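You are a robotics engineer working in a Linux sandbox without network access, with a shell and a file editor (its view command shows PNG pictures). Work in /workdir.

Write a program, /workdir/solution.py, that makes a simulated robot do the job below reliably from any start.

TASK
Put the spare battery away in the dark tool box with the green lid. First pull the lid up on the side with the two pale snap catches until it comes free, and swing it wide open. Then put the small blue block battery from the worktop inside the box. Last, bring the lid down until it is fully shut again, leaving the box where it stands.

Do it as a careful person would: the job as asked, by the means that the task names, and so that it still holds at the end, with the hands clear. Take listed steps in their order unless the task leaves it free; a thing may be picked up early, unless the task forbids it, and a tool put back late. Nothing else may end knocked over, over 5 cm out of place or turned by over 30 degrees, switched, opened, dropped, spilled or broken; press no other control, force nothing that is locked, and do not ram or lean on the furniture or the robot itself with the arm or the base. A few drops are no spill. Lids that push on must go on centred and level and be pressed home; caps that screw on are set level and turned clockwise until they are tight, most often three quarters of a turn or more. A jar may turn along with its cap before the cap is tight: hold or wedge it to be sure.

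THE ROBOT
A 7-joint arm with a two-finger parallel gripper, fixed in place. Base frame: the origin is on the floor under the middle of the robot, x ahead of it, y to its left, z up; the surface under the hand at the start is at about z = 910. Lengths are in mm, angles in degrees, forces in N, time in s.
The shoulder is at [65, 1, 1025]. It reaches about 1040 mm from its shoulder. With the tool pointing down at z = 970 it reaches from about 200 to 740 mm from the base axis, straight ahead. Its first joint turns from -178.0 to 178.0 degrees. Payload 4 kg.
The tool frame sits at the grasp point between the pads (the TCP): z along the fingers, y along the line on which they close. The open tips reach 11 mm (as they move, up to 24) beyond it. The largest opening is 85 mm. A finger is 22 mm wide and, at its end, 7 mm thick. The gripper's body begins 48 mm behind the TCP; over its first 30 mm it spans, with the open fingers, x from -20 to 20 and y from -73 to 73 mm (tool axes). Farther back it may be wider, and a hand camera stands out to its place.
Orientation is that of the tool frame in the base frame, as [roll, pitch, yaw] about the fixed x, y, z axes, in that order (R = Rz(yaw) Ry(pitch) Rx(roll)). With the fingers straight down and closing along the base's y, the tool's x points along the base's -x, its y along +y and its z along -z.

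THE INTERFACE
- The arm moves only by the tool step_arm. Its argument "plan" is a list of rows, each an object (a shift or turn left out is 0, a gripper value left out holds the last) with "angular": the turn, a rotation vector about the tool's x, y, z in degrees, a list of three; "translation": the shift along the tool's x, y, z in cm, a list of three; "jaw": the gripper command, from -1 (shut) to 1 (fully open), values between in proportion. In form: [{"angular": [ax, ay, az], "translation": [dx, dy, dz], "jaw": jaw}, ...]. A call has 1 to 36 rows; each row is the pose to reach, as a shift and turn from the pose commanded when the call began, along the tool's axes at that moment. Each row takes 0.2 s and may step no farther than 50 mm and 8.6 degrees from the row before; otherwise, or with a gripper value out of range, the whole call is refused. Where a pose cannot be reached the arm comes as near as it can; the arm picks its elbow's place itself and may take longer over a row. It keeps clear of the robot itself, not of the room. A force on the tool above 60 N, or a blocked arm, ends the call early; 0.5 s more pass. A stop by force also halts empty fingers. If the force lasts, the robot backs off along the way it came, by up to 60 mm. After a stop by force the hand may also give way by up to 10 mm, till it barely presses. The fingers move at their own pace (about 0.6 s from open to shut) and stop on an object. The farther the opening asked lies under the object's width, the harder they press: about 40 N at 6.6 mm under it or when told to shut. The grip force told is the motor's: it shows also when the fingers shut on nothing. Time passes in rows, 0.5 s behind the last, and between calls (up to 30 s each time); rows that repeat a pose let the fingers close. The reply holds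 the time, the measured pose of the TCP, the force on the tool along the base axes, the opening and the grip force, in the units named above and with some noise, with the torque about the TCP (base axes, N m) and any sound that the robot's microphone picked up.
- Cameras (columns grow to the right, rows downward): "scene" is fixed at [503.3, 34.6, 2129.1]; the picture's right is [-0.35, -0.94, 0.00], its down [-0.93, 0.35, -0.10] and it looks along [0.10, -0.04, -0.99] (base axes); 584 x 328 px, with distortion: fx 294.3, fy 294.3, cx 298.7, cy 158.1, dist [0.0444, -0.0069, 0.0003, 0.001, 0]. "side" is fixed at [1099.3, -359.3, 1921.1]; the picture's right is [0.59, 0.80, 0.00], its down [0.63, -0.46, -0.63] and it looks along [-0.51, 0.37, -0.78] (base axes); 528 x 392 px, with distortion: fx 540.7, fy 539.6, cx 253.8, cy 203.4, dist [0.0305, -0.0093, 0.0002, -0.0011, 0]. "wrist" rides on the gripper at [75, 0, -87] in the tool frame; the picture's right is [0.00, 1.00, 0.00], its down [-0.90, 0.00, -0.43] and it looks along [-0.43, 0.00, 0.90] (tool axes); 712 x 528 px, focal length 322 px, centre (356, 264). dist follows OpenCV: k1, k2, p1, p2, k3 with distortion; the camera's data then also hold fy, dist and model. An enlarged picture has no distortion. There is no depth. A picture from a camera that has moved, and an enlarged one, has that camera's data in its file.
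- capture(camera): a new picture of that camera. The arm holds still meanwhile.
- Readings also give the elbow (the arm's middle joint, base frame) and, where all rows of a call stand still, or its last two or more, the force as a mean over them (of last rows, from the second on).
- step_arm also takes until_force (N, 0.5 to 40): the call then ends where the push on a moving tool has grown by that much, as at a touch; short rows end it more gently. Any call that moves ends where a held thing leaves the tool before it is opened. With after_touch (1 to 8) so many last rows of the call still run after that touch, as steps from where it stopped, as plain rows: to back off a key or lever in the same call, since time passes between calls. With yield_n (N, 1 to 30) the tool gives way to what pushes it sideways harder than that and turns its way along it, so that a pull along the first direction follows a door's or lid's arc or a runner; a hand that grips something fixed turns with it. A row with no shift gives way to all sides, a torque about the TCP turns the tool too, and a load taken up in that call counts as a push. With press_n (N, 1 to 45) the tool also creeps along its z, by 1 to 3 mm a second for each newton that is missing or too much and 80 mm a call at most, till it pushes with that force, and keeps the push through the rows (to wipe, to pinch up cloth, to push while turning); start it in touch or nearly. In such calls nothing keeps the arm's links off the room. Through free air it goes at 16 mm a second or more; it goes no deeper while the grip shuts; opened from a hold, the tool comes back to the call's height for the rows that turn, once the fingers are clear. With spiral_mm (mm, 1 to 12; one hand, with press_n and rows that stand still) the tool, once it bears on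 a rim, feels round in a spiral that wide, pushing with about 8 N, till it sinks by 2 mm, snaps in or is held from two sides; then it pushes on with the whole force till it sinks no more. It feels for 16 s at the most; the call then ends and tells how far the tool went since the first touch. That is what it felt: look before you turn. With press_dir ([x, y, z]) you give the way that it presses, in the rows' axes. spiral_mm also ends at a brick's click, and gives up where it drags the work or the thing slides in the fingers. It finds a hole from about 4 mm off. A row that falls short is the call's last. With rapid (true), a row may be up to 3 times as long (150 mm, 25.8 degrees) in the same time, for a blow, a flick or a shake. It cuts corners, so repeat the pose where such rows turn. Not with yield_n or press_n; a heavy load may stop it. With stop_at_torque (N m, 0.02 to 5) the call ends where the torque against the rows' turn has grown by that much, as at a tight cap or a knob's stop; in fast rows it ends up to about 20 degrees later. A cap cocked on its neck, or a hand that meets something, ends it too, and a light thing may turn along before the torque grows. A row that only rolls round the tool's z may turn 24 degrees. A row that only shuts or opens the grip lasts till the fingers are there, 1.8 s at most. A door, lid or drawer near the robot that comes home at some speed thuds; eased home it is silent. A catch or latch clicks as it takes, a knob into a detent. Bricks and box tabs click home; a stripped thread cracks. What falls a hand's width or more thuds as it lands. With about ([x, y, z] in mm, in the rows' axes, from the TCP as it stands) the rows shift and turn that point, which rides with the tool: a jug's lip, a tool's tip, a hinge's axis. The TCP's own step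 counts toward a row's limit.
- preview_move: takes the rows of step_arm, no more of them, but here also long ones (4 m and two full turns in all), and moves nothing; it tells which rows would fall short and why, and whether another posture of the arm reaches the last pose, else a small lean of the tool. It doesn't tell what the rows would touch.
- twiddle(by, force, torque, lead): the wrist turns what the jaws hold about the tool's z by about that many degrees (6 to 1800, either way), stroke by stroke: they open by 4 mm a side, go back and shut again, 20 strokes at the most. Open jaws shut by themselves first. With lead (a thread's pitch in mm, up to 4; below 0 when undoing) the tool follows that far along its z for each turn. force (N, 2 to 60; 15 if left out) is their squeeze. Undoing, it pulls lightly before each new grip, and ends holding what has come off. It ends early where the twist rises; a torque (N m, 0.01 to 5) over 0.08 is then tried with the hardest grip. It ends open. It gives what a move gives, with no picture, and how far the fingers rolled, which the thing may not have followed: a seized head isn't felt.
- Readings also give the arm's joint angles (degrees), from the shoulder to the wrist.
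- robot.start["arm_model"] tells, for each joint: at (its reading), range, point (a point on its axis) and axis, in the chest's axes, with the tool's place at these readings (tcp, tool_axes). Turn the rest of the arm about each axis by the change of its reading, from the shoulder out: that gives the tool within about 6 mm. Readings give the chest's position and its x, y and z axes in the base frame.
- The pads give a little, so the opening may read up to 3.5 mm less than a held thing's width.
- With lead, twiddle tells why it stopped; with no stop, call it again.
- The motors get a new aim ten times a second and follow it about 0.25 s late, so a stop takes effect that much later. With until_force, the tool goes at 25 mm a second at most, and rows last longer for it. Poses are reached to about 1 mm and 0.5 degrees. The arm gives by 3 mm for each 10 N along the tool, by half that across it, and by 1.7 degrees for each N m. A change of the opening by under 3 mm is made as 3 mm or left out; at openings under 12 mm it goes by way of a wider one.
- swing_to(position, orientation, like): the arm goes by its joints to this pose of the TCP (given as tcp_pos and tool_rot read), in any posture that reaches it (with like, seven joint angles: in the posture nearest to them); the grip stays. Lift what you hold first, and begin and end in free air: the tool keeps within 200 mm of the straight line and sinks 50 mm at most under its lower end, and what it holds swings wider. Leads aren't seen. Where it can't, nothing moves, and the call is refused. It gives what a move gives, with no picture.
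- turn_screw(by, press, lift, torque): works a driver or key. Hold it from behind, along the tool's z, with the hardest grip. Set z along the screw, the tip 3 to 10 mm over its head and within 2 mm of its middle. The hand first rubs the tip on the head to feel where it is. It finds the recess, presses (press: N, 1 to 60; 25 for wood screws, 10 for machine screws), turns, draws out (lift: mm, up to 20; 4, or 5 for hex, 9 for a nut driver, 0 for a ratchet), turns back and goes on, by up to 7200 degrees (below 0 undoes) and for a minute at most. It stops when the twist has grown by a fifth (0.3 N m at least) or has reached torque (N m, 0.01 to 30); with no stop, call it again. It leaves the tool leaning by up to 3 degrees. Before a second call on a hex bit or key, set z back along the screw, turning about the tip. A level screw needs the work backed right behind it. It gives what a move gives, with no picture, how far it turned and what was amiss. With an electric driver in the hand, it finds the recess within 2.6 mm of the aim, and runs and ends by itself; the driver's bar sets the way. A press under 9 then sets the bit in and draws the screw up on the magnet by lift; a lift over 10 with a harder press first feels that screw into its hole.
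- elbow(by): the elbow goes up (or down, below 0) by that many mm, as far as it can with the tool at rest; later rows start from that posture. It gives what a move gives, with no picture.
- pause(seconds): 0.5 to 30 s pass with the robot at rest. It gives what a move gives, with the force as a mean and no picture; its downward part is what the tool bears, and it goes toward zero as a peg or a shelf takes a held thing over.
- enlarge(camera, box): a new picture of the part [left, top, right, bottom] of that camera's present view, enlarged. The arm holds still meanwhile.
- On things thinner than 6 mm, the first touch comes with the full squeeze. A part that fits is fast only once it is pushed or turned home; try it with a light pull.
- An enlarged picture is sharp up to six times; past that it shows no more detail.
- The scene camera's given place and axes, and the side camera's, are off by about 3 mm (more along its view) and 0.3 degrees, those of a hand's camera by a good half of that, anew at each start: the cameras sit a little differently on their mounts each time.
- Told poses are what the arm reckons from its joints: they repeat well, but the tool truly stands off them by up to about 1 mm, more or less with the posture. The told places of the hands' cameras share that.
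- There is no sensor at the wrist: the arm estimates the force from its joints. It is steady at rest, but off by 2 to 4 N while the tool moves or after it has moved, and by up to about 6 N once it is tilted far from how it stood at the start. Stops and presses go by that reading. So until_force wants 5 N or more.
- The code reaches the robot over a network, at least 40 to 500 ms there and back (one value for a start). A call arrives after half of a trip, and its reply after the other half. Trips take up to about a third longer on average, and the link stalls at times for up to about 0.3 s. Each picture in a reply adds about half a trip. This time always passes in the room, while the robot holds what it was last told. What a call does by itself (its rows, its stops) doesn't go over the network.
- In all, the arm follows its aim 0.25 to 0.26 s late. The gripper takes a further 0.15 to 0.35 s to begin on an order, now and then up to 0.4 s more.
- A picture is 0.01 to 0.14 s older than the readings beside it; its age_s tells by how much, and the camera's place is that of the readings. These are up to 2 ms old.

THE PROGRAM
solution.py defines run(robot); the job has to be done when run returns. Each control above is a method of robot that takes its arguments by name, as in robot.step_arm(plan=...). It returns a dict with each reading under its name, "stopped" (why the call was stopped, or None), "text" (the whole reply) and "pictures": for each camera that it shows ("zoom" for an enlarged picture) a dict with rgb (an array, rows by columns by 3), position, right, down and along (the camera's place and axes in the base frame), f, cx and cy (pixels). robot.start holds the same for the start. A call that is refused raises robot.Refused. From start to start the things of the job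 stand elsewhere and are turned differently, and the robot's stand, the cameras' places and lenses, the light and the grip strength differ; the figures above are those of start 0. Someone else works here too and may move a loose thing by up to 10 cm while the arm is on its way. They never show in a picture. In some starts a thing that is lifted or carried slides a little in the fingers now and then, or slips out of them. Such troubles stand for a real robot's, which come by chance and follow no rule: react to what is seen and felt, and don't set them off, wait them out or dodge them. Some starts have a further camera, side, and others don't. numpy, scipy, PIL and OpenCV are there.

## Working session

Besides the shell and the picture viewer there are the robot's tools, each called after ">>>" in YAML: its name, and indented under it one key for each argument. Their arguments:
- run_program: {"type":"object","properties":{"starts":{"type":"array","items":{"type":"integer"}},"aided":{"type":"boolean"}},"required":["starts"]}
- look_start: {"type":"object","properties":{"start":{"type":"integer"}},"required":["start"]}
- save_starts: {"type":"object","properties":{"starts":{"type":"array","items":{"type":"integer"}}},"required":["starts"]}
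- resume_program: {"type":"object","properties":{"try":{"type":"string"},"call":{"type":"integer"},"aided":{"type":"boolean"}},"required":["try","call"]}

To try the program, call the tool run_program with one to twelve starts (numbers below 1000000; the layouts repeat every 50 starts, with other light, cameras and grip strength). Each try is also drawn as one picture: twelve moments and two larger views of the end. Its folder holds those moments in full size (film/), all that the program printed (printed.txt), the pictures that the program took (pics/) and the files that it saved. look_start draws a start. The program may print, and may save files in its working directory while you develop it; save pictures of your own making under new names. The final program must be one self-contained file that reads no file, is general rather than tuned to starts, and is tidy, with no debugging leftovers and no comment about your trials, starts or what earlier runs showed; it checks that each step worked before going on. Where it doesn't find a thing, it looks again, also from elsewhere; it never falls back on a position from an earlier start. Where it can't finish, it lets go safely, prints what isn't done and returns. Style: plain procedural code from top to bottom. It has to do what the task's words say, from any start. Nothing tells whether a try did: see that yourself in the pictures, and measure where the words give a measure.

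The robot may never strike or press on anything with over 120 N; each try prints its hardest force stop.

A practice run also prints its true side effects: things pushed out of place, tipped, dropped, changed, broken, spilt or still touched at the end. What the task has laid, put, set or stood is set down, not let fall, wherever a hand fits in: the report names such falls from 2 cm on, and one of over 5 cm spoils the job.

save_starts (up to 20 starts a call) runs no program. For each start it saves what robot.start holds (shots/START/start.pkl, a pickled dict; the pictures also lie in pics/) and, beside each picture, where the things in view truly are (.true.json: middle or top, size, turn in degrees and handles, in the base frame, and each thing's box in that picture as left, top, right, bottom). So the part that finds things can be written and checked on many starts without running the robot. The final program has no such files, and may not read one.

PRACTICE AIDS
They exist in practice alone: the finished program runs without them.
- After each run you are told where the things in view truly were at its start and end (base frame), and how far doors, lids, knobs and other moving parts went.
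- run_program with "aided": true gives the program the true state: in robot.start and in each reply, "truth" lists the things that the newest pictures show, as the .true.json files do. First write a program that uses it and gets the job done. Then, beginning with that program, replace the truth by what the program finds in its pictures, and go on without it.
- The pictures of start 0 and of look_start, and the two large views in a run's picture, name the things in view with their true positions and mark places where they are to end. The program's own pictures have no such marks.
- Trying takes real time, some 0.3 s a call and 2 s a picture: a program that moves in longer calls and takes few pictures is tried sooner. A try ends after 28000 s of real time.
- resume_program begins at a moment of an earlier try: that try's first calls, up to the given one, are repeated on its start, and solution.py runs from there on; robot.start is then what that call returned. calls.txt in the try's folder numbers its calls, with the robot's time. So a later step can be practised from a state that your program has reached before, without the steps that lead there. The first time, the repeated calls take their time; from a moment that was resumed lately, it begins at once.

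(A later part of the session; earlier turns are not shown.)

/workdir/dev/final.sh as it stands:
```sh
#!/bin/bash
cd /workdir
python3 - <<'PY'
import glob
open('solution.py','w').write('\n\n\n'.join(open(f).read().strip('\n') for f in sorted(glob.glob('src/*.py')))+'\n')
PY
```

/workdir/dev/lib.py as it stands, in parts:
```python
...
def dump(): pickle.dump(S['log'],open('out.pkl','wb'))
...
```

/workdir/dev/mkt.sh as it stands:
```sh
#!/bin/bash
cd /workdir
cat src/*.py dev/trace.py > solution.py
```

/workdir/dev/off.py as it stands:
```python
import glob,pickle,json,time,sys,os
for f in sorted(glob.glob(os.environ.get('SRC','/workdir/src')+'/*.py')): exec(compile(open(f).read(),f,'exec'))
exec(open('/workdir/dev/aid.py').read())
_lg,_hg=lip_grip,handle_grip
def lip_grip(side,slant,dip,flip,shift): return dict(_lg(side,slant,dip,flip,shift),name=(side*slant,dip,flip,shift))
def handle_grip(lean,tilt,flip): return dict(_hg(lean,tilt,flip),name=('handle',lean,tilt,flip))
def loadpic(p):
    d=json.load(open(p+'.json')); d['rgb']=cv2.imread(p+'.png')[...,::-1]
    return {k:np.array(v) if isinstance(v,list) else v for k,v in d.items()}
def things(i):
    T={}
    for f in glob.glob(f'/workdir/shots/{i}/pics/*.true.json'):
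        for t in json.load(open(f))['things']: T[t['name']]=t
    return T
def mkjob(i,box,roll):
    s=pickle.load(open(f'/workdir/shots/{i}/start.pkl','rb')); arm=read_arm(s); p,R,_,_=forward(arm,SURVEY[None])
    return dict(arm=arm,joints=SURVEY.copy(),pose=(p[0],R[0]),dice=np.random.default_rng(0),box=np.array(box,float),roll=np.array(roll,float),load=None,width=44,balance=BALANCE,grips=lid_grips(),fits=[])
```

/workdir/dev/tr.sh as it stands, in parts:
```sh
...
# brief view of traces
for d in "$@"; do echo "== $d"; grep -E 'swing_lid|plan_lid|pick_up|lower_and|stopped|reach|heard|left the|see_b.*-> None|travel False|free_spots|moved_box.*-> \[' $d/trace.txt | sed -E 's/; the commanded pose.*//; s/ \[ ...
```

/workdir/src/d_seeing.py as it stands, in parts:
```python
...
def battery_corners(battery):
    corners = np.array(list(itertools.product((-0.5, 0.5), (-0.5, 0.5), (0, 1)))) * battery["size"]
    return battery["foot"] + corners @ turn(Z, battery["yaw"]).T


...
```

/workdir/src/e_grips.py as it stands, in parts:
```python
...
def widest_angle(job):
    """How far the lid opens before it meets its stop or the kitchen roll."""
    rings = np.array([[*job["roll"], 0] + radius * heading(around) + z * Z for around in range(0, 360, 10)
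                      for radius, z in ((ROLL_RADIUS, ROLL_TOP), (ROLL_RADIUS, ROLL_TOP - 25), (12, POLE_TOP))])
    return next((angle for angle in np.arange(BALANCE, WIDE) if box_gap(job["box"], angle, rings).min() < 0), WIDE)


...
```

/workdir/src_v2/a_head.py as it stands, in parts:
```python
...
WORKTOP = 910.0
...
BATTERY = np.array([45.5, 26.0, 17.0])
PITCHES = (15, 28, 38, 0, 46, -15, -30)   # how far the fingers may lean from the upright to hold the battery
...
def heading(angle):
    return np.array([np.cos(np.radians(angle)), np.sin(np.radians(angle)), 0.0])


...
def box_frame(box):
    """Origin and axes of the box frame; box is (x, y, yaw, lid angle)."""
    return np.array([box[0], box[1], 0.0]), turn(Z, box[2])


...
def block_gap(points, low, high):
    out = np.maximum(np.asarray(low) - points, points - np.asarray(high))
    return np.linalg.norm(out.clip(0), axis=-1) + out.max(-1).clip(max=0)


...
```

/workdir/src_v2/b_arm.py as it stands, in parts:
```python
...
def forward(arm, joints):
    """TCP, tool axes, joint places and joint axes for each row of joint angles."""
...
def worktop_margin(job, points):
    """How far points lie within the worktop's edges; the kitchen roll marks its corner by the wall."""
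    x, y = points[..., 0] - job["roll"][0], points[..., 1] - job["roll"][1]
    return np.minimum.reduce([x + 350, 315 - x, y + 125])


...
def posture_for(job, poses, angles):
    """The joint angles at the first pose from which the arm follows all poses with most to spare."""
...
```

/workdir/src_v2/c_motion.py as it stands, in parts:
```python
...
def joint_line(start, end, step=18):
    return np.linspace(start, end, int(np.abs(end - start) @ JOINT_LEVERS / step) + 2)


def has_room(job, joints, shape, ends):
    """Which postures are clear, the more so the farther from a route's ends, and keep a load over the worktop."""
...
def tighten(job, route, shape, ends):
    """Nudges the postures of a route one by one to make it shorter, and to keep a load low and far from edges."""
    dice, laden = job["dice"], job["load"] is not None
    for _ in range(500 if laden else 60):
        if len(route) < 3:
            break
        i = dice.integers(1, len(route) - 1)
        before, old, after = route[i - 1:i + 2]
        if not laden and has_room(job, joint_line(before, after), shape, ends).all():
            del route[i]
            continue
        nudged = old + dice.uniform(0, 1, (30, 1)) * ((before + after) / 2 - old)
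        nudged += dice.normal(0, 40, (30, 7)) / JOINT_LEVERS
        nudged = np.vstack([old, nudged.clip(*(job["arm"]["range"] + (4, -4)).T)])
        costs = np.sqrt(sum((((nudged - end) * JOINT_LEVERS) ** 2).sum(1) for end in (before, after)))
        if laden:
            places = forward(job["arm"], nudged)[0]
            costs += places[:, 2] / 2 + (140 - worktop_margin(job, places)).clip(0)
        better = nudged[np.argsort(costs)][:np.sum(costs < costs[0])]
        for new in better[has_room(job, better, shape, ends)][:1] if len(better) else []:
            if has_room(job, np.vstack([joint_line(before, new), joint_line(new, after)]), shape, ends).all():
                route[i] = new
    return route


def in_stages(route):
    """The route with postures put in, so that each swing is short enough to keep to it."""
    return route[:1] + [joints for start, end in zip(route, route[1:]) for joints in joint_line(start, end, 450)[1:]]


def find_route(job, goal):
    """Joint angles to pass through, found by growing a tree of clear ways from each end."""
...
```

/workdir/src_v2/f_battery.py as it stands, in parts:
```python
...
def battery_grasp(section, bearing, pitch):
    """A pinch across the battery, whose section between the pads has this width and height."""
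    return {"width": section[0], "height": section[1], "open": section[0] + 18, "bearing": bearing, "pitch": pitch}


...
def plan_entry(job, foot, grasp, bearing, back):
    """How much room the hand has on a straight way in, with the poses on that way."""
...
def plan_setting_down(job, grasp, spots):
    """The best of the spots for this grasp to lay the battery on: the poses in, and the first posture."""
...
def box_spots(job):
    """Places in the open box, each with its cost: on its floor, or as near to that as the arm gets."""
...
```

```bash
cd /workdir && bash dev/final.sh; for s in 164 168; do echo == $s; awk '/plan_picking/{p=$0} /pick_up|lower_and/{print; next} /w 2[0-9]\.|w 1[5-7]\.|w 0\.|w 4[0-9]/{print}' runs/035_start$s/trace.txt | sed -E 's/box \[.* bat/bat/; s/stopped in row ([0-9]+): the held thing left.*/SLIP r\1/; s/ +/ /g' | cut -c1-110 | head -60; grep plan_picking runs/035_start$s/trace.txt | sed -E 's/.*-> \(([-0-9.]+) (\{[^}]*\}).*/\2/' ; done
```

```text
== 164
 . t 148.8 [400.9, 246.8, 938.9] w 0.0 F [-0.1, 0.1, 1.4] 
pick_up -> False [0.1s] bat [[400.0, 153.0, 918.0], -146.0, 0]
 . t 183.2 [405.4, 155.3, 938.9] w 26.0 F [0.6, 0.5, 1.8] 
 . t 186.6 [466.5, 190.5, 982.5] w 26.0 F [-1.0, 1.0, 0.7] 
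pick_up -> True [1.2s] bat [[461.0, 188.0, 962.0], -147.0, 0]
 . t 191.7 [483.8, 194.4, 985.0] w 0.0 F [0.4, 0.0, 0.8] the held thing left the tool; the commanded pose is n
 . t 196.2 [483.0, 208.4, 1024.8] w 0.0 F [0.1, 0.5, 0.7] 
 . t 198.9 [481.8, 223.7, 1073.3] w 0.0 F [0.3, 0.7, 1.2] 
 . t 220.9 [492.0, 158.5, 939.0] w 26.0 F [-0.3, 1.2, 0.2] 
 . t 223.1 [492.4, 158.1, 983.3] w 26.0 F [-0.1, 0.9, 0.6] 
pick_up -> True [0.9s] bat [[499.0, 157.0, 962.0], 169.0, 0]
 . t 227.9 [492.1, 178.9, 1011.6] w 26.0 F [-0.4, -0.1, 0.5] 
 . t 229.4 [546.8, 192.0, 1070.5] w 26.0 F [-0.7, 0.7, -0.2] 
 . t 231.2 [620.7, 227.5, 1265.9] w 26.0 F [-0.6, 0.6, 1.5] 
 . t 232.7 [634.6, 29.2, 1321.7] w 26.0 F [-0.9, 1.0, 2.0] 
 . t 235.0 [544.7, -159.8, 1182.3] w 26.0 F [-1.5, 0.7, 1.0] 
 . t 237.4 [506.9, -139.6, 1090.9] w 26.0 F [-0.8, 0.7, 0.5] 
 . t 239.1 [501.1, -137.6, 1071.0] w 26.0 F [-0.5, 0.4, 0.6] 
 . t 240.4 [477.8, -145.8, 1058.4] w 26.0 F [0.1, 0.2, 1.4] 
 . t 241.6 [472.4, -152.4, 1030.6] w 26.0 F [-0.6, 1.4, 0.1] 
 . t 243.4 [478.9, -147.8, 1028.4] w 26.0 F [-0.2, 0.9, 1.4] 
 . t 244.7 [463.8, -124.1, 1024.4] w 26.0 F [0.1, -0.1, 0.4] 
 . t 246.6 [472.0, -120.7, 1057.2] w 26.0 F [-0.1, 0.5, 0.3] 
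 . t 248.1 [466.7, -100.5, 1088.2] w 26.0 F [0.1, 1.2, 0.3] 
 . t 251.2 [528.5, -126.3, 962.8] w 26.0 F [-0.9, 1.6, 0.4] 
 . t 255.3 [540.3, -130.2, 943.1] w 26.0 F [0.4, 0.2, 2.9] stopped in row 15: the force on the tool changed by
lower_and_release -> True [0.0s] bat [[546.0, -132.0, 922.0], 158.0, 0]
 . t 301.2 [555.9, -246.6, 1044.7] w 23.6 F [1.9, -2.0, 4.7] heard: click
{width=26.0 height=17.0 open=44.0 bearing=21.5 pitch=15}
{width=26.0 height=17.0 open=44.0 bearing=21.8 pitch=15}
{width=26.0 height=17.0 open=44.0 bearing=213.3 pitch=15}
{width=26.0 height=17.0 open=44.0 bearing=348.8 pitch=28}
== 168
 . t 84.9 [809.4, -173.6, 1116.5] w 22.0 F [-1.6, -0.4, 2.3] 
 . t 86.9 [808.3, -168.9, 1121.7] w 22.0 F [3.1, -5.8, -1.4] 
 . t 94.0 [766.9, 23.1, 1128.3] w 22.0 F [-2.5, 0.6, 0.3] 
 . t 96.0 [765.1, 31.0, 1119.5] w 22.0 F [-3.0, -0.5, 0.0] 
 . t 139.1 [606.9, 25.5, 939.1] w 25.9 F [0.3, 0.5, 0.5] 
 . t 142.2 [609.9, 63.3, 1009.3] w 25.9 F [-0.8, -1.1, -2.4] 
pick_up -> True [0.2s] bat [[608.0, 49.0, 989.0], -96.0, 0]
 . t 146.6 [611.2, 60.7, 1008.2] w 25.9 F [-1.1, 0.2, -1.4] 
 . t 148.2 [623.4, 97.3, 1015.6] w 0.0 F [-0.1, -0.9, -1.8] the held thing left the tool; the commanded pose i
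 . t 152.1 [626.1, 159.8, 1028.7] w 0.0 F [0.1, 0.3, -1.8] 
 . t 154.3 [620.9, 220.6, 1062.6] w 0.0 F [0.3, -1.2, -2.6] 
 . t 178.2 [664.0, 164.6, 962.7] w 25.9 F [0.1, -0.9, -0.1] 
 . t 180.3 [663.9, 164.6, 1007.0] w 0.0 F [0.9, -0.2, -1.6] SLIP r7
pick_up -> False [0.2s] bat [[659.0, 166.0, 944.0], -113.0, 0]
 . t 184.1 [648.8, 108.6, 1058.9] w 0.0 F [0.1, 0.0, -0.5] 
 . t 200.7 [656.1, 163.4, 963.0] w 25.9 F [-0.7, -0.2, 1.8] 
 . t 203.0 [656.0, 163.9, 1006.1] w 25.9 F [-0.8, -0.5, -2.0] 
pick_up -> True [0.2s] bat [[657.0, 167.0, 988.0], -113.0, 0]
 . t 207.8 [624.4, 184.7, 1002.7] w 25.9 F [0.4, -2.0, -1.1] 
 . t 209.1 [642.8, 174.3, 1006.4] w 25.9 F [-0.2, -0.2, -0.8] 
 . t 210.8 [605.6, 240.6, 1015.7] w 25.9 F [1.3, -1.8, -1.6] 
 . t 212.2 [587.7, 207.3, 1008.8] w 25.9 F [0.1, 0.6, -1.1] 
 . t 213.8 [627.9, 220.2, 1088.5] w 25.9 F [0.0, -2.2, -2.9] 
 . t 215.7 [671.7, 182.4, 1176.4] w 0.0 F [1.2, -2.9, 1.1] the held thing left the tool; the commanded pose is
 . t 219.1 [660.6, 195.0, 1124.7] w 0.0 F [0.8, 0.3, 0.3] 
 . t 220.7 [653.5, 191.9, 1085.3] w 0.0 F [1.0, 0.1, 0.4] 
 . t 222.3 [651.1, 183.1, 1064.2] w 0.0 F [-0.5, -0.7, 0.0] 
 . t 246.5 [664.4, 237.8, 963.1] w 25.9 F [-1.1, 0.1, 2.6] 
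 . t 248.7 [664.5, 238.6, 1006.4] w 25.9 F [-1.3, -0.6, -2.1] 
pick_up -> True [0.2s] bat [[667.0, 233.0, 988.0], 119.0, 0]
 . t 252.4 [660.1, 264.8, 1011.4] w 25.9 F [-1.0, 0.5, -0.3] 
 . t 253.6 [653.4, 255.5, 1015.4] w 25.9 F [0.6, 0.7, -1.2] 
 . t 254.8 [631.0, 232.8, 1008.8] w 25.9 F [0.0, -1.4, -0.3] 
 . t 256.0 [628.7, 165.6, 1016.6] w 25.9 F [0.7, -0.4, -1.8] 
 . t 257.6 [625.3, 176.4, 1150.7] w 25.9 F [-1.5, 0.7, -2.0] 
 . t 259.9 [646.0, 71.9, 1255.1] w 25.9 F [-1.0, 1.1, -0.3] 
 . t 261.5 [624.4, -36.8, 1366.4] w 25.9 F [-0.9, -0.8, -1.4] 
 . t 263.0 [642.1, -163.1, 1196.4] w 25.9 F [0.5, 1.6, -0.1] 
 . t 265.2 [694.7, -182.6, 1089.1] w 25.9 F [-1.3, 1.9, -1.4] 
 . t 266.4 [692.0, -167.9, 1072.2] w 25.9 F [0.2, 0.4, 0.9] 
 . t 267.8 [712.5, -163.5, 1074.9] w 25.9 F [-0.9, -0.7, -0.5] 
 . t 269.0 [701.4, -191.3, 1056.9] w 25.9 F [-0.6, -0.9, -0.8] 
 . t 270.4 [716.9, -176.9, 1088.2] w 25.9 F [-2.4, -2.0, -1.8] 
 . t 273.4 [744.2, -195.7, 964.4] w 25.9 F [-0.3, 1.2, -1.4] 
 . t 277.4 [749.7, -198.6, 944.6] w 25.9 F [-0.7, 0.7, -0.6] stopped in row 15: the force on the tool changed 
lower_and_release -> True [0.0s] bat [[751.0, -201.0, 922.0], 147.0, 0]
 . t 321.9 [763.9, 33.1, 1116.5] w 22.0 F [-2.4, -1.0, -0.4] 
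 . t 323.8 [765.4, 26.3, 1124.9] w 22.0 F [-2.2, 1.2, -2.1] 
 . t 331.1 [807.6, -169.6, 1121.5] w 22.0 F [1.6, -3.7, 1.2] 
 . t 333.1 [808.6, -173.5, 1116.7] w 22.0 F [-0.9, -0.1, 4.9] heard: click
{width=26.0 height=17.0 open=44.0 bearing=264.6 pitch=28}
{width=26.0 height=17.0 open=44.0 bearing=264.4 pitch=28}
{width=26.0 height=17.0 open=44.0 bearing=77.1 pitch=15}
{width=26.0 height=17.0 open=44.0 bearing=67.2 pitch=15}
{width=26.0 height=17.0 open=44.0 bearing=299.4 pitch=15}
```

```bash
cd /workdir && rm -rf /tmp/srcB && cp -r src /tmp/srcB && python3 - <<'E'
p='/tmp/srcB/c_motion.py'; s=open(p).read()
old='''        if not laden and has_room(job, joint_line(before, after), shape, ends).all():
'''
new='''        needless = not laden or len(in_stages([before, after])) == 2
        if needless and has_room(job, joint_line(before, after), shape, ends).all():
'''
assert old in s
open(p,'w').write(s.replace(old,new))
E
cat > dev/rt2.py <<'E'
exec(open('/workdir/dev/off.py').read())
LAY=pickle.load(open('/workdir/dev/lay40.pkl','rb')); out=[]
for i in (0,1,5,8,11,14,15,18,19,20,21,22,24,25,28,29,30,36,38,3,6,9,16):
    b,r,_,_=LAY[i]; job=mkjob(i,b,r); job['box'][3]=widest_angle(job); T=things(i).get('new battery')
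    if not T: continue
    g=battery_grasp(BATTERY[1:],T['yaw'],15); foot=np.array([*T['centre'][:2],WORKTOP]); foot[0]=max(foot[0],r[0]-240)
    for q in (0,180):
        gap,poses=plan_entry(job,foot,g,T['yaw']+q,80); J,sp=posture_for(job,poses[:4],[job['box'][3]]*4)
        if gap>4 and J is not None: break
    else: continue
    job.update(joints=J,pose=poses[0],width=26,load=(battery_corners(dict(foot=foot,yaw=T['yaw'],size=BATTERY))-poses[-1][0])@poses[-1][1])
    on=plan_setting_down(job,g,box_spots(job))
    if not on: continue
    t=time.process_time(); R=find_route(job,on[3]); t=time.process_time()-t
    if R is None: print(i,None); continue
    Q=np.vstack([joint_line(a,c) for a,c in zip(R,R[1:])]); P=forward(job['arm'],Q)[0]
    out.append((len(R)-1,np.abs(np.diff(R,axis=0)).max(1).sum(),P[:,2].max(),P[:,2].mean(),worktop_margin(job,P).min(),worktop_margin(job,P).clip(max=140).mean(),t))
print(len(out),np.mean(out,0).round(1))
E
python3 dev/rt2.py & SRC=/tmp/srcB python3 dev/rt2.py | sed 's/^/B /'; wait
```

```text
17 [  11.6  163.9 1264.9 1096.6  124.1  139.2    1.5]
B 17 [   5.7  121.1 1255.3 1117.   127.1  139.     2.6]
```

```bash
cd /workdir && cp /tmp/srcB/c_motion.py src/c_motion.py && sed -i 's/range(500 if laden else 60)/range(300 if laden else 60)/' src/c_motion.py && python3 dev/rt2.py && bash dev/final.sh && awk 'length>120{print FILENAME": "FNR}' solution.py
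```

```text
17 [   5.6  120.9 1259.3 1119.4  126.9  139.1    2. ]
```

>>> run_program:
  starts: [173,174,175,176,177,178,179,180,181,182,183,184]
  aided: false

```text
start 173: the program ran to its end; ended at 253 s after 135 calls; force stops 0; side effects: none; picture: runs/036_start173/film.png
truly, at the start (base frame, mm): tool box lid middle [811.0, -93.0, 1077.0], turned to -0.0 degrees (shut 0.0, open 105.0); new battery middle [465.0, 436.0, 918.0], turned 179.0 degrees; tool box middle [811.0, -94.0, 971.0], turned -175.0 degrees; roasting trivet middle [795.0, 250.0, 922.0], turned -90.0 degrees; utensil drawer middle [665.0, -246.0, 800.0], slid to 0.0 (shut 0.0, open 430.0)
truly, at the end (base frame, mm): tool box lid middle [810.0, -92.0, 1077.0], turned to -0.0 degrees (shut 0.0, open 105.0); new battery middle [734.0, -95.0, 922.0], turned -175.0 degrees; tool box middle [811.0, -93.0, 971.0], turned -175.0 degrees
truly, parts that move: tool box lid turns from 0 (shut) to 105 (open) degrees: -0 at the start, -0 to 105 on the way, -0 at the end; utensil drawer slides from 0 (shut) to 430 (open) mm: 0 at the start, 0 to 0 on the way, 0 at the end; microwave door turns from 0 (shut) to 95 (open) degrees: 0 at the start, 0 to 0 on the way, 0 at the end; microwave time dial turns from 0 (shut) to 300 (open) degrees: 0 at the start, 0 to 0 on the way, 0 at the end; front side wall socket switch turns from 0 (shut) to 16 (open) degrees: 16 at the start, 16 to 16 on the way, 16 at the end
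The battery slipped out of the fingers.
Done: the battery is in the tool box and the lid is shut.

start 174: the program ran to its end; ended at 266 s after 137 calls; force stops 0; side effects: none; picture: runs/036_start174/film.png
truly, at the start (base frame, mm): tool box lid middle [604.0, -222.0, 1077.0], turned to -0.0 degrees (shut 0.0, open 105.0); new battery middle [643.0, -18.0, 918.0], turned 95.0 degrees; tool box middle [604.0, -221.0, 971.0], turned -15.0 degrees; roasting trivet middle [745.0, 150.0, 922.0], turned -90.0 degrees; cutlery drawer middle [615.0, 229.0, 800.0], slid to 0.0 (shut 0.0, open 430.0); wire trivet middle [720.0, 400.0, 921.0], turned -90.0 degrees
truly, at the end (base frame, mm): tool box lid middle [604.0, -221.0, 1077.0], turned to -0.0 degrees (shut 0.0, open 105.0); new battery middle [618.0, -222.0, 922.0], turned 165.0 degrees; tool box middle [604.0, -220.0, 971.0], turned -15.0 degrees
truly, parts that move: tool box lid turns from 0 (shut) to 105 (open) degrees: -0 at the start, -0 to 105 on the way, -0 at the end; cutlery drawer slides from 0 (shut) to 430 (open) mm: 0 at the start, 0 to 0 on the way, 0 at the end; utensil drawer slides from 0 (shut) to 430 (open) mm: 0 at the start, 0 to 0 on the way, 0 at the end; front side wall socket switch turns from 0 (shut) to 16 (open) degrees: 16 at the start, 16 to 16 on the way, 16 at the end; back side wall socket switch turns from 0 (shut) to 16 (open) degrees: 16 at the start, 16 to 16 on the way, 16 at the end; tea towel drawer slides from 0 (shut) to 430 (open) mm: 0 at the start, 0 to 0 on the way, 0 at the end
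Done: the battery is in the tool box and the lid is shut.

start 175: the program ran to its end; ended at 172 s after 91 calls; force stops 0; side effects: none; picture: runs/036_start175/film.png
truly, at the start (base frame, mm): tool box lid middle [766.0, -161.0, 1077.0], turned to -0.0 degrees (shut 0.0, open 105.0); new battery middle [699.0, 10.0, 918.0], turned 155.0 degrees; tool box middle [766.0, -160.0, 971.0], turned -5.0 degrees; utensil drawer middle [665.0, -296.0, 800.0], slid to 0.0 (shut 0.0, open 430.0)
truly, at the end (base frame, mm): tool box lid middle [766.0, -161.0, 1077.0], turned to -0.0 degrees (shut 0.0, open 105.0); new battery middle [754.0, -9.0, 918.0], turned 155.0 degrees; tool box middle [766.0, -160.0, 971.0], turned -5.0 degrees
truly, parts that move: tool box lid turns from 0 (shut) to 105 (open) degrees: -0 at the start, -0 to -0 on the way, -0 at the end; utensil drawer slides from 0 (shut) to 430 (open) mm: 0 at the start, 0 to 0 on the way, 0 at the end
Not done: the battery is not in the box.

start 176: the program ran to its end; ended at 188 s after 97 calls; force stops 0; side effects: none; picture: runs/036_start176/film.png
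truly, at the start (base frame, mm): tool box lid middle [667.0, -149.0, 1077.0], turned to -0.0 degrees (shut 0.0, open 105.0); new battery middle [455.0, 303.0, 918.0], turned -35.0 degrees; tool box middle [667.0, -150.0, 971.0], turned 165.0 degrees; utensil drawer middle [565.0, -246.0, 800.0], slid to 0.0 (shut 0.0, open 430.0)
truly, at the end (base frame, mm): tool box lid middle [668.0, -147.0, 1077.0], turned to -0.0 degrees (shut 0.0, open 105.0); new battery middle [668.0, -132.0, 922.0], turned -165.0 degrees; tool box middle [668.0, -148.0, 971.0], turned 165.0 degrees
truly, parts that move: tool box lid turns from 0 (shut) to 105 (open) degrees: -0 at the start, -0 to 104 on the way, -0 at the end; utensil drawer slides from 0 (shut) to 430 (open) mm: 0 at the start, 0 to 0 on the way, 0 at the end; cutlery drawer slides from 0 (shut) to 430 (open) mm: 0 at the start, 0 to 0 on the way, 0 at the end; microwave door turns from 0 (shut) to 95 (open) degrees: 0 at the start, 0 to 0 on the way, 0 at the end; microwave stop button slides from 0 (shut) to 2 (open) mm: -0 at the start, -0 to -0 on the way, -0 at the end; microwave time dial turns from 0 (shut) to 300 (open) degrees: 0 at the start, 0 to 0 on the way, 0 at the end; microwave start button slides from 0 (shut) to 2 (open) mm: -0 at the start, -0 to -0 on the way, -0 at the end; plate drawer slides from 0 (shut) to 430 (open) mm: 0 at the start, 0 to 0 on the way, 0 at the end
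Done: the battery is in the tool box and the lid is shut.

start 177: the program ran to its end; ended at 234 s after 111 calls; force stops 0; side effects: none; picture: runs/036_start177/film.png
truly, at the start (base frame, mm): tool box lid middle [772.0, -106.0, 1077.0], turned to -0.0 degrees (shut 0.0, open 105.0); new battery middle [549.0, 42.0, 918.0], turned 163.0 degrees; tool box middle [772.0, -107.0, 971.0], turned 180.0 degrees
truly, at the end (base frame, mm): tool box lid middle [772.0, -107.0, 1077.0], turned to -0.0 degrees (shut 0.0, open 105.0); new battery middle [696.0, -108.0, 922.0], turned -180.0 degrees; tool box middle [772.0, -108.0, 971.0], turned 180.0 degrees
truly, parts that move: tool box lid turns from 0 (shut) to 105 (open) degrees: -0 at the start, -0 to 105 on the way, -0 at the end; cutlery drawer slides from 0 (shut) to 430 (open) mm: 0 at the start, 0 to 0 on the way, 0 at the end; microwave door turns from 0 (shut) to 95 (open) degrees: 0 at the start, 0 to 0 on the way, 0 at the end; utensil drawer slides from 0 (shut) to 430 (open) mm: 0 at the start, 0 to 0 on the way, 0 at the end; microwave time dial turns from 0 (shut) to 300 (open) degrees: 0 at the start, 0 to 0 on the way, 0 at the end; microwave stop button slides from 0 (shut) to 2 (open) mm: -0 at the start, -0 to -0 on the way, -0 at the end; front side wall socket switch turns from 0 (shut) to 16 (open) degrees: 16 at the start, 16 to 16 on the way, 16 at the end; microwave start button slides from 0 (shut) to 2 (open) mm: -0 at the start, -0 to -0 on the way, -0 at the end
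Done: the battery is in the tool box and the lid is shut.

start 178: the program ran to its end; ended at 279 s after 135 calls; force stops 0; side effects: none; picture: runs/036_start178/film.png
truly, at the start (base frame, mm): tool box lid middle [557.0, -176.0, 1077.0], turned to -0.0 degrees (shut 0.0, open 105.0); new battery middle [367.0, 254.0, 918.0], turned 175.0 degrees; tool box middle [557.0, -175.0, 971.0], turned 10.0 degrees; roasting trivet middle [695.0, 200.0, 922.0], turned -90.0 degrees; kitchen roll middle [680.0, -460.0, 1042.0], turned -90.0 degrees
truly, at the end (base frame, mm): tool box lid middle [557.0, -174.0, 1077.0], turned to -0.0 degrees (shut 0.0, open 105.0); new battery middle [550.0, -159.0, 922.0], turned 56.0 degrees; tool box middle [557.0, -173.0, 971.0], turned 11.0 degrees
truly, parts that move: tool box lid turns from 0 (shut) to 105 (open) degrees: -0 at the start, -0 to 105 on the way, -0 at the end; front side wall socket switch turns from 0 (shut) to 16 (open) degrees: 16 at the start, 16 to 16 on the way, 16 at the end
Done: the battery is in the tool box and the lid is shut.

start 179: the program ran to its end; ended at 237 s after 115 calls; force stops 0; side effects: none; picture: runs/036_start179/film.png
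truly, at the start (base frame, mm): tool box lid middle [599.0, -174.0, 1077.0], turned to -0.0 degrees (shut 0.0, open 105.0); new battery middle [475.0, 215.0, 918.0], turned 151.0 degrees; tool box middle [599.0, -173.0, 971.0], turned 23.0 degrees; utensil drawer middle [615.0, -296.0, 800.0], slid to 0.0 (shut 0.0, open 430.0); roasting trivet middle [745.0, 200.0, 922.0], turned -90.0 degrees
truly, at the end (base frame, mm): tool box lid middle [604.0, -166.0, 1077.0], turned to -0.0 degrees (shut 0.0, open 105.0); new battery middle [595.0, -146.0, 922.0], turned 53.0 degrees; tool box middle [603.0, -165.0, 971.0], turned 23.0 degrees
truly, parts that move: tool box lid turns from 0 (shut) to 105 (open) degrees: -0 at the start, -0 to 105 on the way, -0 at the end; utensil drawer slides from 0 (shut) to 430 (open) mm: 0 at the start, 0 to 0 on the way, 0 at the end; cutlery drawer slides from 0 (shut) to 430 (open) mm: 0 at the start, 0 to 0 on the way, 0 at the end; microwave door turns from 0 (shut) to 95 (open) degrees: 0 at the start, 0 to 0 on the way, 0 at the end; microwave time dial turns from 0 (shut) to 300 (open) degrees: 0 at the start, 0 to 0 on the way, 0 at the end; microwave stop button slides from 0 (shut) to 2 (open) mm: -0 at the start, -0 to -0 on the way, -0 at the end; microwave start button slides from 0 (shut) to 2 (open) mm: -0 at the start, -0 to -0 on the way, -0 at the end; plate drawer slides from 0 (shut) to 430 (open) mm: 0 at the start, 0 to 0 on the way, 0 at the end
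Done: the battery is in the tool box and the lid is shut.

start 180: the program ran to its end; ended at 238 s after 126 calls; force stops 0; side effects: none; picture: runs/036_start180/film.png
truly, at the start (base frame, mm): tool box lid middle [785.0, -31.0, 1077.0], turned to -0.0 degrees (shut 0.0, open 105.0); new battery middle [506.0, 373.0, 918.0], turned -46.0 degrees; tool box middle [785.0, -30.0, 971.0], turned -3.0 degrees
truly, at the end (base frame, mm): tool box lid middle [785.0, -30.0, 1077.0], turned to -0.0 degrees (shut 0.0, open 105.0); new battery middle [709.0, -35.0, 922.0], turned -33.0 degrees; tool box middle [785.0, -29.0, 971.0], turned -3.0 degrees
truly, parts that move: tool box lid turns from 0 (shut) to 105 (open) degrees: -0 at the start, -0 to 105 on the way, -0 at the end; cutlery drawer slides from 0 (shut) to 430 (open) mm: 0 at the start, 0 to 0 on the way, 0 at the end; microwave door turns from 0 (shut) to 95 (open) degrees: 0 at the start, 0 to 0 on the way, 0 at the end; pepper mill head turns from 0 (shut) to 360 (open) degrees: -0 at the start, -0 to -0 on the way, -0 at the end; microwave time dial turns from 0 (shut) to 300 (open) degrees: 0 at the start, 0 to 0 on the way, 0 at the end; microwave stop button slides from 0 (shut) to 2 (open) mm: -0 at the start, -0 to -0 on the way, -0 at the end; microwave start button slides from 0 (shut) to 2 (open) mm: -0 at the start, -0 to -0 on the way, -0 at the end; utensil drawer slides from 0 (shut) to 430 (open) mm: 0 at the start, 0 to 0 on the way, 0 at the end
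Done: the battery is in the tool box and the lid is shut.

start 181: the program ran to its end; ended at 256 s after 118 calls; force stops 0; side effects: none; picture: runs/036_start181/film.png
truly, at the start (base frame, mm): tool box lid middle [676.0, -150.0, 1077.0], turned to -0.0 degrees (shut 0.0, open 105.0); new battery middle [461.0, 240.0, 918.0], turned 170.0 degrees; tool box middle [676.0, -151.0, 971.0], turned -159.0 degrees
truly, at the end (base frame, mm): tool box lid middle [678.0, -150.0, 1077.0], turned to -0.0 degrees (shut 0.0, open 105.0); new battery middle [669.0, -168.0, 922.0], turned 155.0 degrees; tool box middle [678.0, -151.0, 971.0], turned -160.0 degrees
truly, parts that move: tool box lid turns from 0 (shut) to 105 (open) degrees: -0 at the start, -0 to 105 on the way, -0 at the end; microwave door turns from 0 (shut) to 95 (open) degrees: 0 at the start, 0 to 0 on the way, 0 at the end; utensil drawer slides from 0 (shut) to 430 (open) mm: 0 at the start, 0 to 0 on the way, 0 at the end; front side wall socket switch turns from 0 (shut) to 16 (open) degrees: 16 at the start, 16 to 16 on the way, 16 at the end; back side wall socket switch turns from 0 (shut) to 16 (open) degrees: 16 at the start, 16 to 16 on the way, 16 at the end; microwave time dial turns from 0 (shut) to 300 (open) degrees: 0 at the start, 0 to 0 on the way, 0 at the end; plate drawer slides from 0 (shut) to 430 (open) mm: 0 at the start, 0 to 0 on the way, 0 at the end; tea towel drawer slides from 0 (shut) to 430 (open) mm: 0 at the start, 0 to 0 on the way, 0 at the end
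The battery slipped out of the fingers.
Done: the battery is in the tool box and the lid is shut.

start 182: the program ran to its end; ended at 338 s after 159 calls; force stops 0; side effects: none; picture: runs/036_start182/film.png
truly, at the start (base frame, mm): tool box lid middle [573.0, -78.0, 1077.0], turned to -0.0 degrees (shut 0.0, open 105.0); new battery middle [436.0, 258.0, 918.0], turned -61.0 degrees; tool box middle [574.0, -78.0, 971.0], turned -78.0 degrees
truly, at the end (base frame, mm): tool box lid middle [574.0, -79.0, 1077.0], turned to -0.0 degrees (shut 0.0, open 105.0); new battery middle [585.0, -76.0, 922.0], turned -107.0 degrees; tool box middle [574.0, -79.0, 971.0], turned -77.0 degrees
truly, parts that move: tool box lid turns from 0 (shut) to 105 (open) degrees: -0 at the start, -0 to 105 on the way, -0 at the end; cutlery drawer slides from 0 (shut) to 430 (open) mm: 0 at the start, 0 to 0 on the way, 0 at the end; microwave door turns from 0 (shut) to 95 (open) degrees: 0 at the start, 0 to 0 on the way, 0 at the end; microwave time dial turns from 0 (shut) to 300 (open) degrees: 0 at the start, 0 to 0 on the way, 0 at the end; microwave stop button slides from 0 (shut) to 2 (open) mm: -0 at the start, -0 to -0 on the way, -0 at the end; front side wall socket switch turns from 0 (shut) to 16 (open) degrees: 16 at the start, 16 to 16 on the way, 16 at the end; back side wall socket switch turns from 0 (shut) to 16 (open) degrees: 16 at the start, 16 to 16 on the way, 16 at the end
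Done: the battery is in the tool box and the lid is shut.

start 183: the program ran to its end; ended at 215 s after 104 calls; force stops 0; side effects: none; picture: runs/036_start183/film.png
truly, at the start (base frame, mm): tool box lid middle [690.0, -271.0, 1077.0], turned to -0.0 degrees (shut 0.0, open 105.0); new battery middle [385.0, -138.0, 918.0], turned -66.0 degrees; tool box middle [690.0, -272.0, 971.0], turned 170.0 degrees; roasting trivet middle [695.0, 150.0, 922.0], turned -90.0 degrees; cutlery drawer middle [565.0, 229.0, 800.0], slid to 0.0 (shut 0.0, open 430.0)
truly, at the end (base frame, mm): tool box lid middle [690.0, -272.0, 1077.0], turned to -0.0 degrees (shut 0.0, open 105.0); new battery middle [630.0, -264.0, 922.0], turned 170.0 degrees; tool box middle [690.0, -273.0, 971.0], turned 170.0 degrees
truly, parts that move: tool box lid turns from 0 (shut) to 105 (open) degrees: -0 at the start, -0 to 98.6 on the way, -0 at the end; cutlery drawer slides from 0 (shut) to 430 (open) mm: 0 at the start, 0 to 0 on the way, 0 at the end; microwave time dial turns from 0 (shut) to 300 (open) degrees: 0 at the start, 0 to 0 on the way, 0 at the end; microwave stop button slides from 0 (shut) to 2 (open) mm: -0 at the start, -0 to -0 on the way, -0 at the end; microwave door turns from 0 (shut) to 95 (open) degrees: 0 at the start, 0 to 0 on the way, 0 at the end; microwave start button slides from 0 (shut) to 2 (open) mm: -0 at the start, -0 to -0 on the way, -0 at the end; front side wall socket switch turns from 0 (shut) to 16 (open) degrees: 16 at the start, 16 to 16 on the way, 16 at the end; back side wall socket switch turns from 0 (shut) to 16 (open) degrees: 16 at the start, 16 to 16 on the way, 16 at the end
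Done: the battery is in the tool box and the lid is shut.

start 184: the program ran to its end; ended at 345 s after 147 calls; force stops 0; side effects: none; picture: runs/036_start184/film.png
truly, at the start (base frame, mm): tool box lid middle [724.0, -121.0, 1077.0], turned to -0.0 degrees (shut 0.0, open 105.0); new battery middle [484.0, 81.0, 918.0], turned -49.0 degrees; tool box middle [723.0, -121.0, 971.0], turned 89.0 degrees
truly, at the end (base frame, mm): tool box lid middle [718.0, -120.0, 1077.0], turned to -0.0 degrees (shut 0.0, open 105.0); new battery middle [730.0, -109.0, 922.0], turned -75.0 degrees; tool box middle [717.0, -120.0, 971.0], turned 90.0 degrees
truly, parts that move: tool box lid turns from 0 (shut) to 105 (open) degrees: -0 at the start, -0 to 105 on the way, -0 at the end; cutlery drawer slides from 0 (shut) to 430 (open) mm: 0 at the start, 0 to 0 on the way, 0 at the end
The lip could not be used, so the lid was moved by its carrying handle.
The lip could not be used, so the lid was moved by its carrying handle.
Done: the battery is in the tool box and the lid is shut.
```

```bash
cd /workdir && bash dev/mkt.sh
```

```text
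(no output)
```

>>> run_program:
  starts: [175]
  aided: false

```text
start 175: the program ran to its end; ended at 352 s after 158 calls; force stops 0; side effects: none; picture: runs/037_start175/film.png
truly, at the start (base frame, mm): tool box lid middle [766.0, -161.0, 1077.0], turned to -0.0 degrees (shut 0.0, open 105.0); new battery middle [699.0, 10.0, 918.0], turned 155.0 degrees; tool box middle [766.0, -160.0, 971.0], turned -5.0 degrees; utensil drawer middle [665.0, -296.0, 800.0], slid to 0.0 (shut 0.0, open 430.0)
truly, at the end (base frame, mm): tool box lid middle [766.0, -160.0, 1077.0], turned to -0.0 degrees (shut 0.0, open 105.0); new battery middle [689.0, -162.0, 922.0], turned 145.0 degrees; tool box middle [766.0, -159.0, 971.0], turned -5.0 degrees
truly, parts that move: tool box lid turns from 0 (shut) to 105 (open) degrees: -0 at the start, -0 to 105 on the way, -0 at the end; utensil drawer slides from 0 (shut) to 430 (open) mm: 0 at the start, 0 to 0 on the way, 0 at the end; front side wall socket switch turns from 0 (shut) to 16 (open) degrees: 16 at the start, 16 to 16 on the way, 16 at the end; back side wall socket switch turns from 0 (shut) to 16 (open) degrees: 16 at the start, 16 to 16 on the way, 16 at the end; microwave time dial turns from 0 (shut) to 300 (open) degrees: 0 at the start, 0 to 0 on the way, 0 at the end; microwave start button slides from 0 (shut) to 2 (open) mm: -0 at the start, -0 to -0 on the way, -0 at the end; microwave stop button slides from 0 (shut) to 2 (open) mm: -0 at the start, -0 to -0 on the way, -0 at the end; microwave door turns from 0 (shut) to 95 (open) degrees: 0 at the start, 0 to 0 on the way, 0 at the end
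The battery slipped out of the fingers.
Done: the battery is in the tool box and the lid is shut.
```

```bash
cd /workdir && bash dev/final.sh; grep -vE 'picture|travel True|see_box|box_spots' runs/037_start175/trace.txt | sed -E 's/ +/ /g' | cut -c1-190 | head -50
```

```text
see_roll ((<pic> <pic>)) -> [ 772. -460.] [0.2s] 
see_shut_box ((<pic> <pic>)) -> [ 766. -159.9 174.6 0. ] [0.2s] 
 catch_votes (<pic> [ 766.6 -162.1 174.7 0. ]) -> 0.3 [0.0s] 
 catch_votes (<pic> [ 767.2 -160.6 174.8 0. ]) -> 0.0 [0.0s] 
 catch_votes (<pic> [ 767.7 -160.3 174.8 0. ]) -> 0.5 [0.0s] 
 catch_votes (<pic> [ 767.2 -160. 174.8 0. ]) -> 0.8 [0.0s] 
find_catches -> True [1.0s] box [ 767.2 -160. 174.8 0. ] 
 see_battery ( <pic>) -> {foot=[698.2 10.4 910. ] yaw=-25.2 size=[45.5 26. 17. ]} [0.1s] 
find_battery -> ({foot=[698.2 10.4 910. ] yaw=-25.2 size=[45.5 26. 17. ]} <pic>) [0.3s] box [ 767.2 -160. 174.8 0. ] 
plan_picking ( {foot=[698.2 10.4 910. ] yaw=-25.2 size=[45.5 26. 17. ]} <pic> <arr>) -> None [0.1s] 
plan_picking ( {foot=[698.2 10.4 910. ] yaw=-25.2 size=[45.5 26. 17. ]} <pic> <arr>) -> None [0.1s] 
free_spots ( {foot=[698.2 10.4 910. ] yaw=-25.2 size=[45.5 26. 17. ]}) -> <arr> [0.2s] 
plan_picking ( {foot=[698.2 10.4 910. ] yaw=-25.2 size=[45.5 26. 17. ]} <pic> <arr>) -> (41.0 {width=26.0 height=17.0 open=44.0 bearing=-25.2 pitch=28} [ 1.1 26.7 -15.4 86.6 32.4 49.3 -56.3]
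 see_battery ( <pic>) -> {foot=[699. 9.7 910. ] yaw=154.6 size=[45.5 26. 17. ]} [0.1s] 
 . t 92.7 [688.6, 14.5, 939.5] w 26.1 F [2.1, 0.1, 1.5] 
 . t 94.8 [671.0, 22.8, 976.1] w 0.0 F [2.3, -1.1, -0.1] stopped in row 6: the held thing left the tool; the commanded pose is now the measured one stopped in row 6: the held thing left the 
pick_up -> False [0.8s] box [ 767.2 -160. 174.8 0. ] 
 . t 99.1 [657.4, 23.6, 1015.6] w 0.0 F [4.4, 0.9, -0.7] 
 . t 101.2 [628.9, 38.4, 1063.3] w 0.0 F [3.0, 0.2, 1.2] 
 see_battery ( <pic>) -> {foot=[679.8 16.5 910. ] yaw=-57.6 size=[45.5 26. 17. ]} [0.1s] 
find_battery -> ({foot=[679.8 16.5 910. ] yaw=-57.6 size=[45.5 26. 17. ]} <pic>) [0.3s] box [ 767.2 -160. 174.8 0. ] 
plan_picking ( {foot=[679.8 16.5 910. ] yaw=-57.6 size=[45.5 26. 17. ]} <pic> <arr>) -> None [0.1s] 
plan_picking ( {foot=[679.8 16.5 910. ] yaw=-57.6 size=[45.5 26. 17. ]} <pic> <arr>) -> None [0.1s] 
 . t 106.9 [541.5, 73.5, 1219.3] w 0.0 F [1.5, 1.2, -0.2] 
free_spots ( {foot=[679.8 16.5 910. ] yaw=-57.6 size=[45.5 26. 17. ]}) -> <arr> [0.3s] 
plan_picking ( {foot=[679.8 16.5 910. ] yaw=-57.6 size=[45.5 26. 17. ]} <pic> <arr>) -> (50.1 {width=26.0 height=17.0 open=44.0 bearing=122.4 pitch=-15} [ -0.1 40.5 -23.6 58.2 30. 80.9 100.5
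 see_battery ( <pic>) -> {foot=[681.3 14.4 910. ] yaw=121.6 size=[45.5 26. 17. ]} [0.1s] 
 . t 132.9 [678.2, 18.8, 938.7] w 26.1 F [1.2, 1.0, 2.2] 
 . t 135.3 [678.1, 18.6, 982.7] w 26.1 F [2.7, -0.7, 0.2] 
pick_up -> True [0.2s] box [ 767.2 -160. 174.8 0. ] 
 . t 137.9 [631.0, 149.4, 1002.2] w 26.1 F [0.9, 2.7, 0.4] 
 . t 139.6 [574.3, 207.5, 988.8] w 26.1 F [3.0, -0.1, 0.0] 
 . t 141.1 [580.7, 202.8, 959.1] w 26.1 F [2.0, -1.0, 0.1] 
 . t 145.4 [586.0, 199.3, 938.4] w 26.1 F [1.1, 0.0, 2.1] stopped in row 15: the force on the tool changed by as much as was asked; the commanded pose now lies on the row's line, as far alon
lower_and_release -> True [0.0s] box [ 767.2 -160. 174.8 0. ] 
 see_battery ( <pic>) -> {foot=[587.6 195.4 910. ] yaw=145.1 size=[45.5 26. 17. ]} [0.1s] 
find_battery -> ({foot=[587.6 195.4 910. ] yaw=145.1 size=[45.5 26. 17. ]} <pic>) [0.3s] box [ 767.2 -160. 174.8 0. ] 
plan_picking ( {foot=[587.6 195.4 910. ] yaw=145.1 size=[45.5 26. 17. ]} <pic> <arr>) -> (57.8 {width=26.0 height=17.0 open=44.0 bearing=325.1 pitch=15} [ 25.2 29.5 -8.2 74.9 18.9 70.8 -72.5
 plan_swing ( 0.0 103.0) -> (18.0 (-60, 0, -1, -6) [ -45. 57.4 4.2 74.8 -104.7 79.1 43. ]) [0.4s] 
 plan_lid ( 103.0) -> ((-60, 0, -1, -6) [ -45. 57.4 4.2 74.8 -104.7 79.1 43. ] 103.0) [0.4s] 
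 moved_box (<pic> [ 767.2 -160. 174.8 0. ]) -> None [0.0s] 
 . t 189.4 [742.4, -283.4, 1040.4] w 8.1 F [3.4, -1.4, 0.1] 
 . t 191.5 [742.2, -281.8, 1057.8] w 8.1 F [1.8, 0.1, -1.4] 
 . t 199.0 [766.5, -10.5, 1262.7] w 8.1 F [-0.3, 2.4, 0.3] 
 . t 201.6 [768.4, 8.7, 1258.2] w 8.1 F [-0.4, 3.2, -0.7] 
 hand_angle ( (-60, 0, -1, -6)) -> 103.0 [0.0s] 
 swing_lid -> True [2.3s] box [ 767.5 -157. 174.8 103. ] 
 moved_box (<pic> [ 767.5 -157. 174.8 103. ]) -> None [0.0s] 
 check_box -> True [0.2s] box [ 767.5 -156.2 175.1 104.8] 
work_lid -> True [2.9s] box [ 767.5 -156.2 175.1 104.8] 
```

View /workdir/runs/036_start175/film.png

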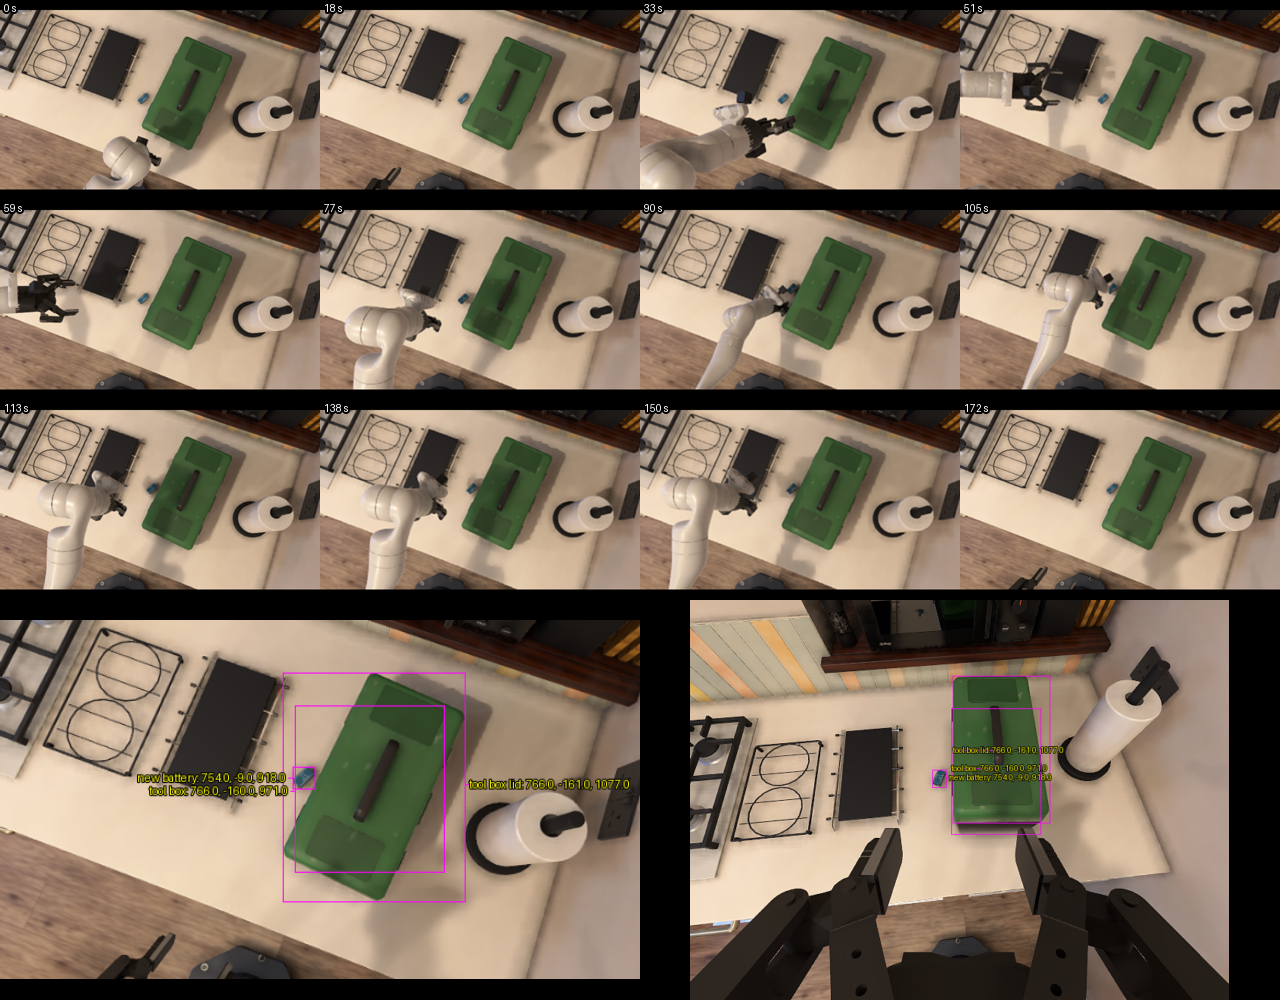

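```bash
cd /workdir && nproc && cat > dev/bc.py <<'E'
exec(open('/workdir/dev/off.py').read())
from multiprocessing import Pool
LAY=pickle.load(open('/workdir/dev/lay40.pkl','rb'))
def feas(job,foot,yaw,skews,pitches=PITCHES):
    for sk in skews:
      for q,pitch in itertools.product(range(4),pitches):
        sec=BATTERY[[1-q%2,2]]; g=battery_grasp(sec,yaw+90*q+sk,pitch)
        s=np.radians(abs(sk)); g['open']=min(sec[0]/np.cos(s)+22*np.tan(s)+(18 if not sk else 12),85)
        gap,poses=plan_entry(job,foot,g,g['bearing'],80)
        if gap>4 and posture_for(job,poses,[0]*7)[0] is not None: return (sk,q,pitch)
def one(i):
    b,r,_,_=LAY[i]; job=mkjob(i,b,r); T=things(i).get('new battery'); rs=np.random.default_rng(i); out=[]
    if not T: return out
    while len(out)<40:
        foot=np.array([*T['centre'][:2],WORKTOP])+rs.uniform(30,100)*heading(rs.uniform(0,360)); yaw=rs.uniform(0,180)
        C=battery_corners(dict(foot=foot,yaw=yaw,size=BATTERY)); o,a=box_frame(b)
        d=block_gap(((C-o)@a)[:,:2],(-200,-110),(200,110)).min()
        if d<3 or worktop_margin(job,C).min()<0: continue
        if d>110: out.append((i,d,0,None)); continue
        for lvl,sk in enumerate(((0,),(15,-15),(30,-30))):
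            f=feas(job,foot,yaw,sk)
            if f: break
        else: lvl=3
        out.append((i,d,lvl,(foot[:2].round(),round(yaw),f)))
    return out
if __name__=='__main__':
    R=sum(Pool(4).map(one,range(40)),[]); pickle.dump(R,open('/workdir/dev/bc.pkl','wb'))
    L=np.array([r[2] for r in R]); D=np.array([r[1] for r in R]); print(len(R),[np.mean(L==k).round(3) for k in range(4)])
    for lo,hi in ((3,10),(10,20),(20,30),(30,45),(45,70),(70,110)): m=(D>lo)&(D<=hi); print(lo,hi,[int(np.sum(L[m]==k)) for k in range(4)])
E
time OMP_NUM_THREADS=1 python3 dev/bc.py
```

```text
2
1600 [np.float64(0.999), np.float64(0.001), np.float64(0.0), np.float64(0.0)]
3 10 [18, 0, 0, 0]
10 20 [41, 1, 0, 0]
20 30 [42, 0, 0, 0]
30 45 [59, 0, 0, 0]
45 70 [147, 0, 0, 0]
70 110 [238, 0, 0, 0]
real	0m17.009s
user	0m31.434s
sys	0m0.193s
```

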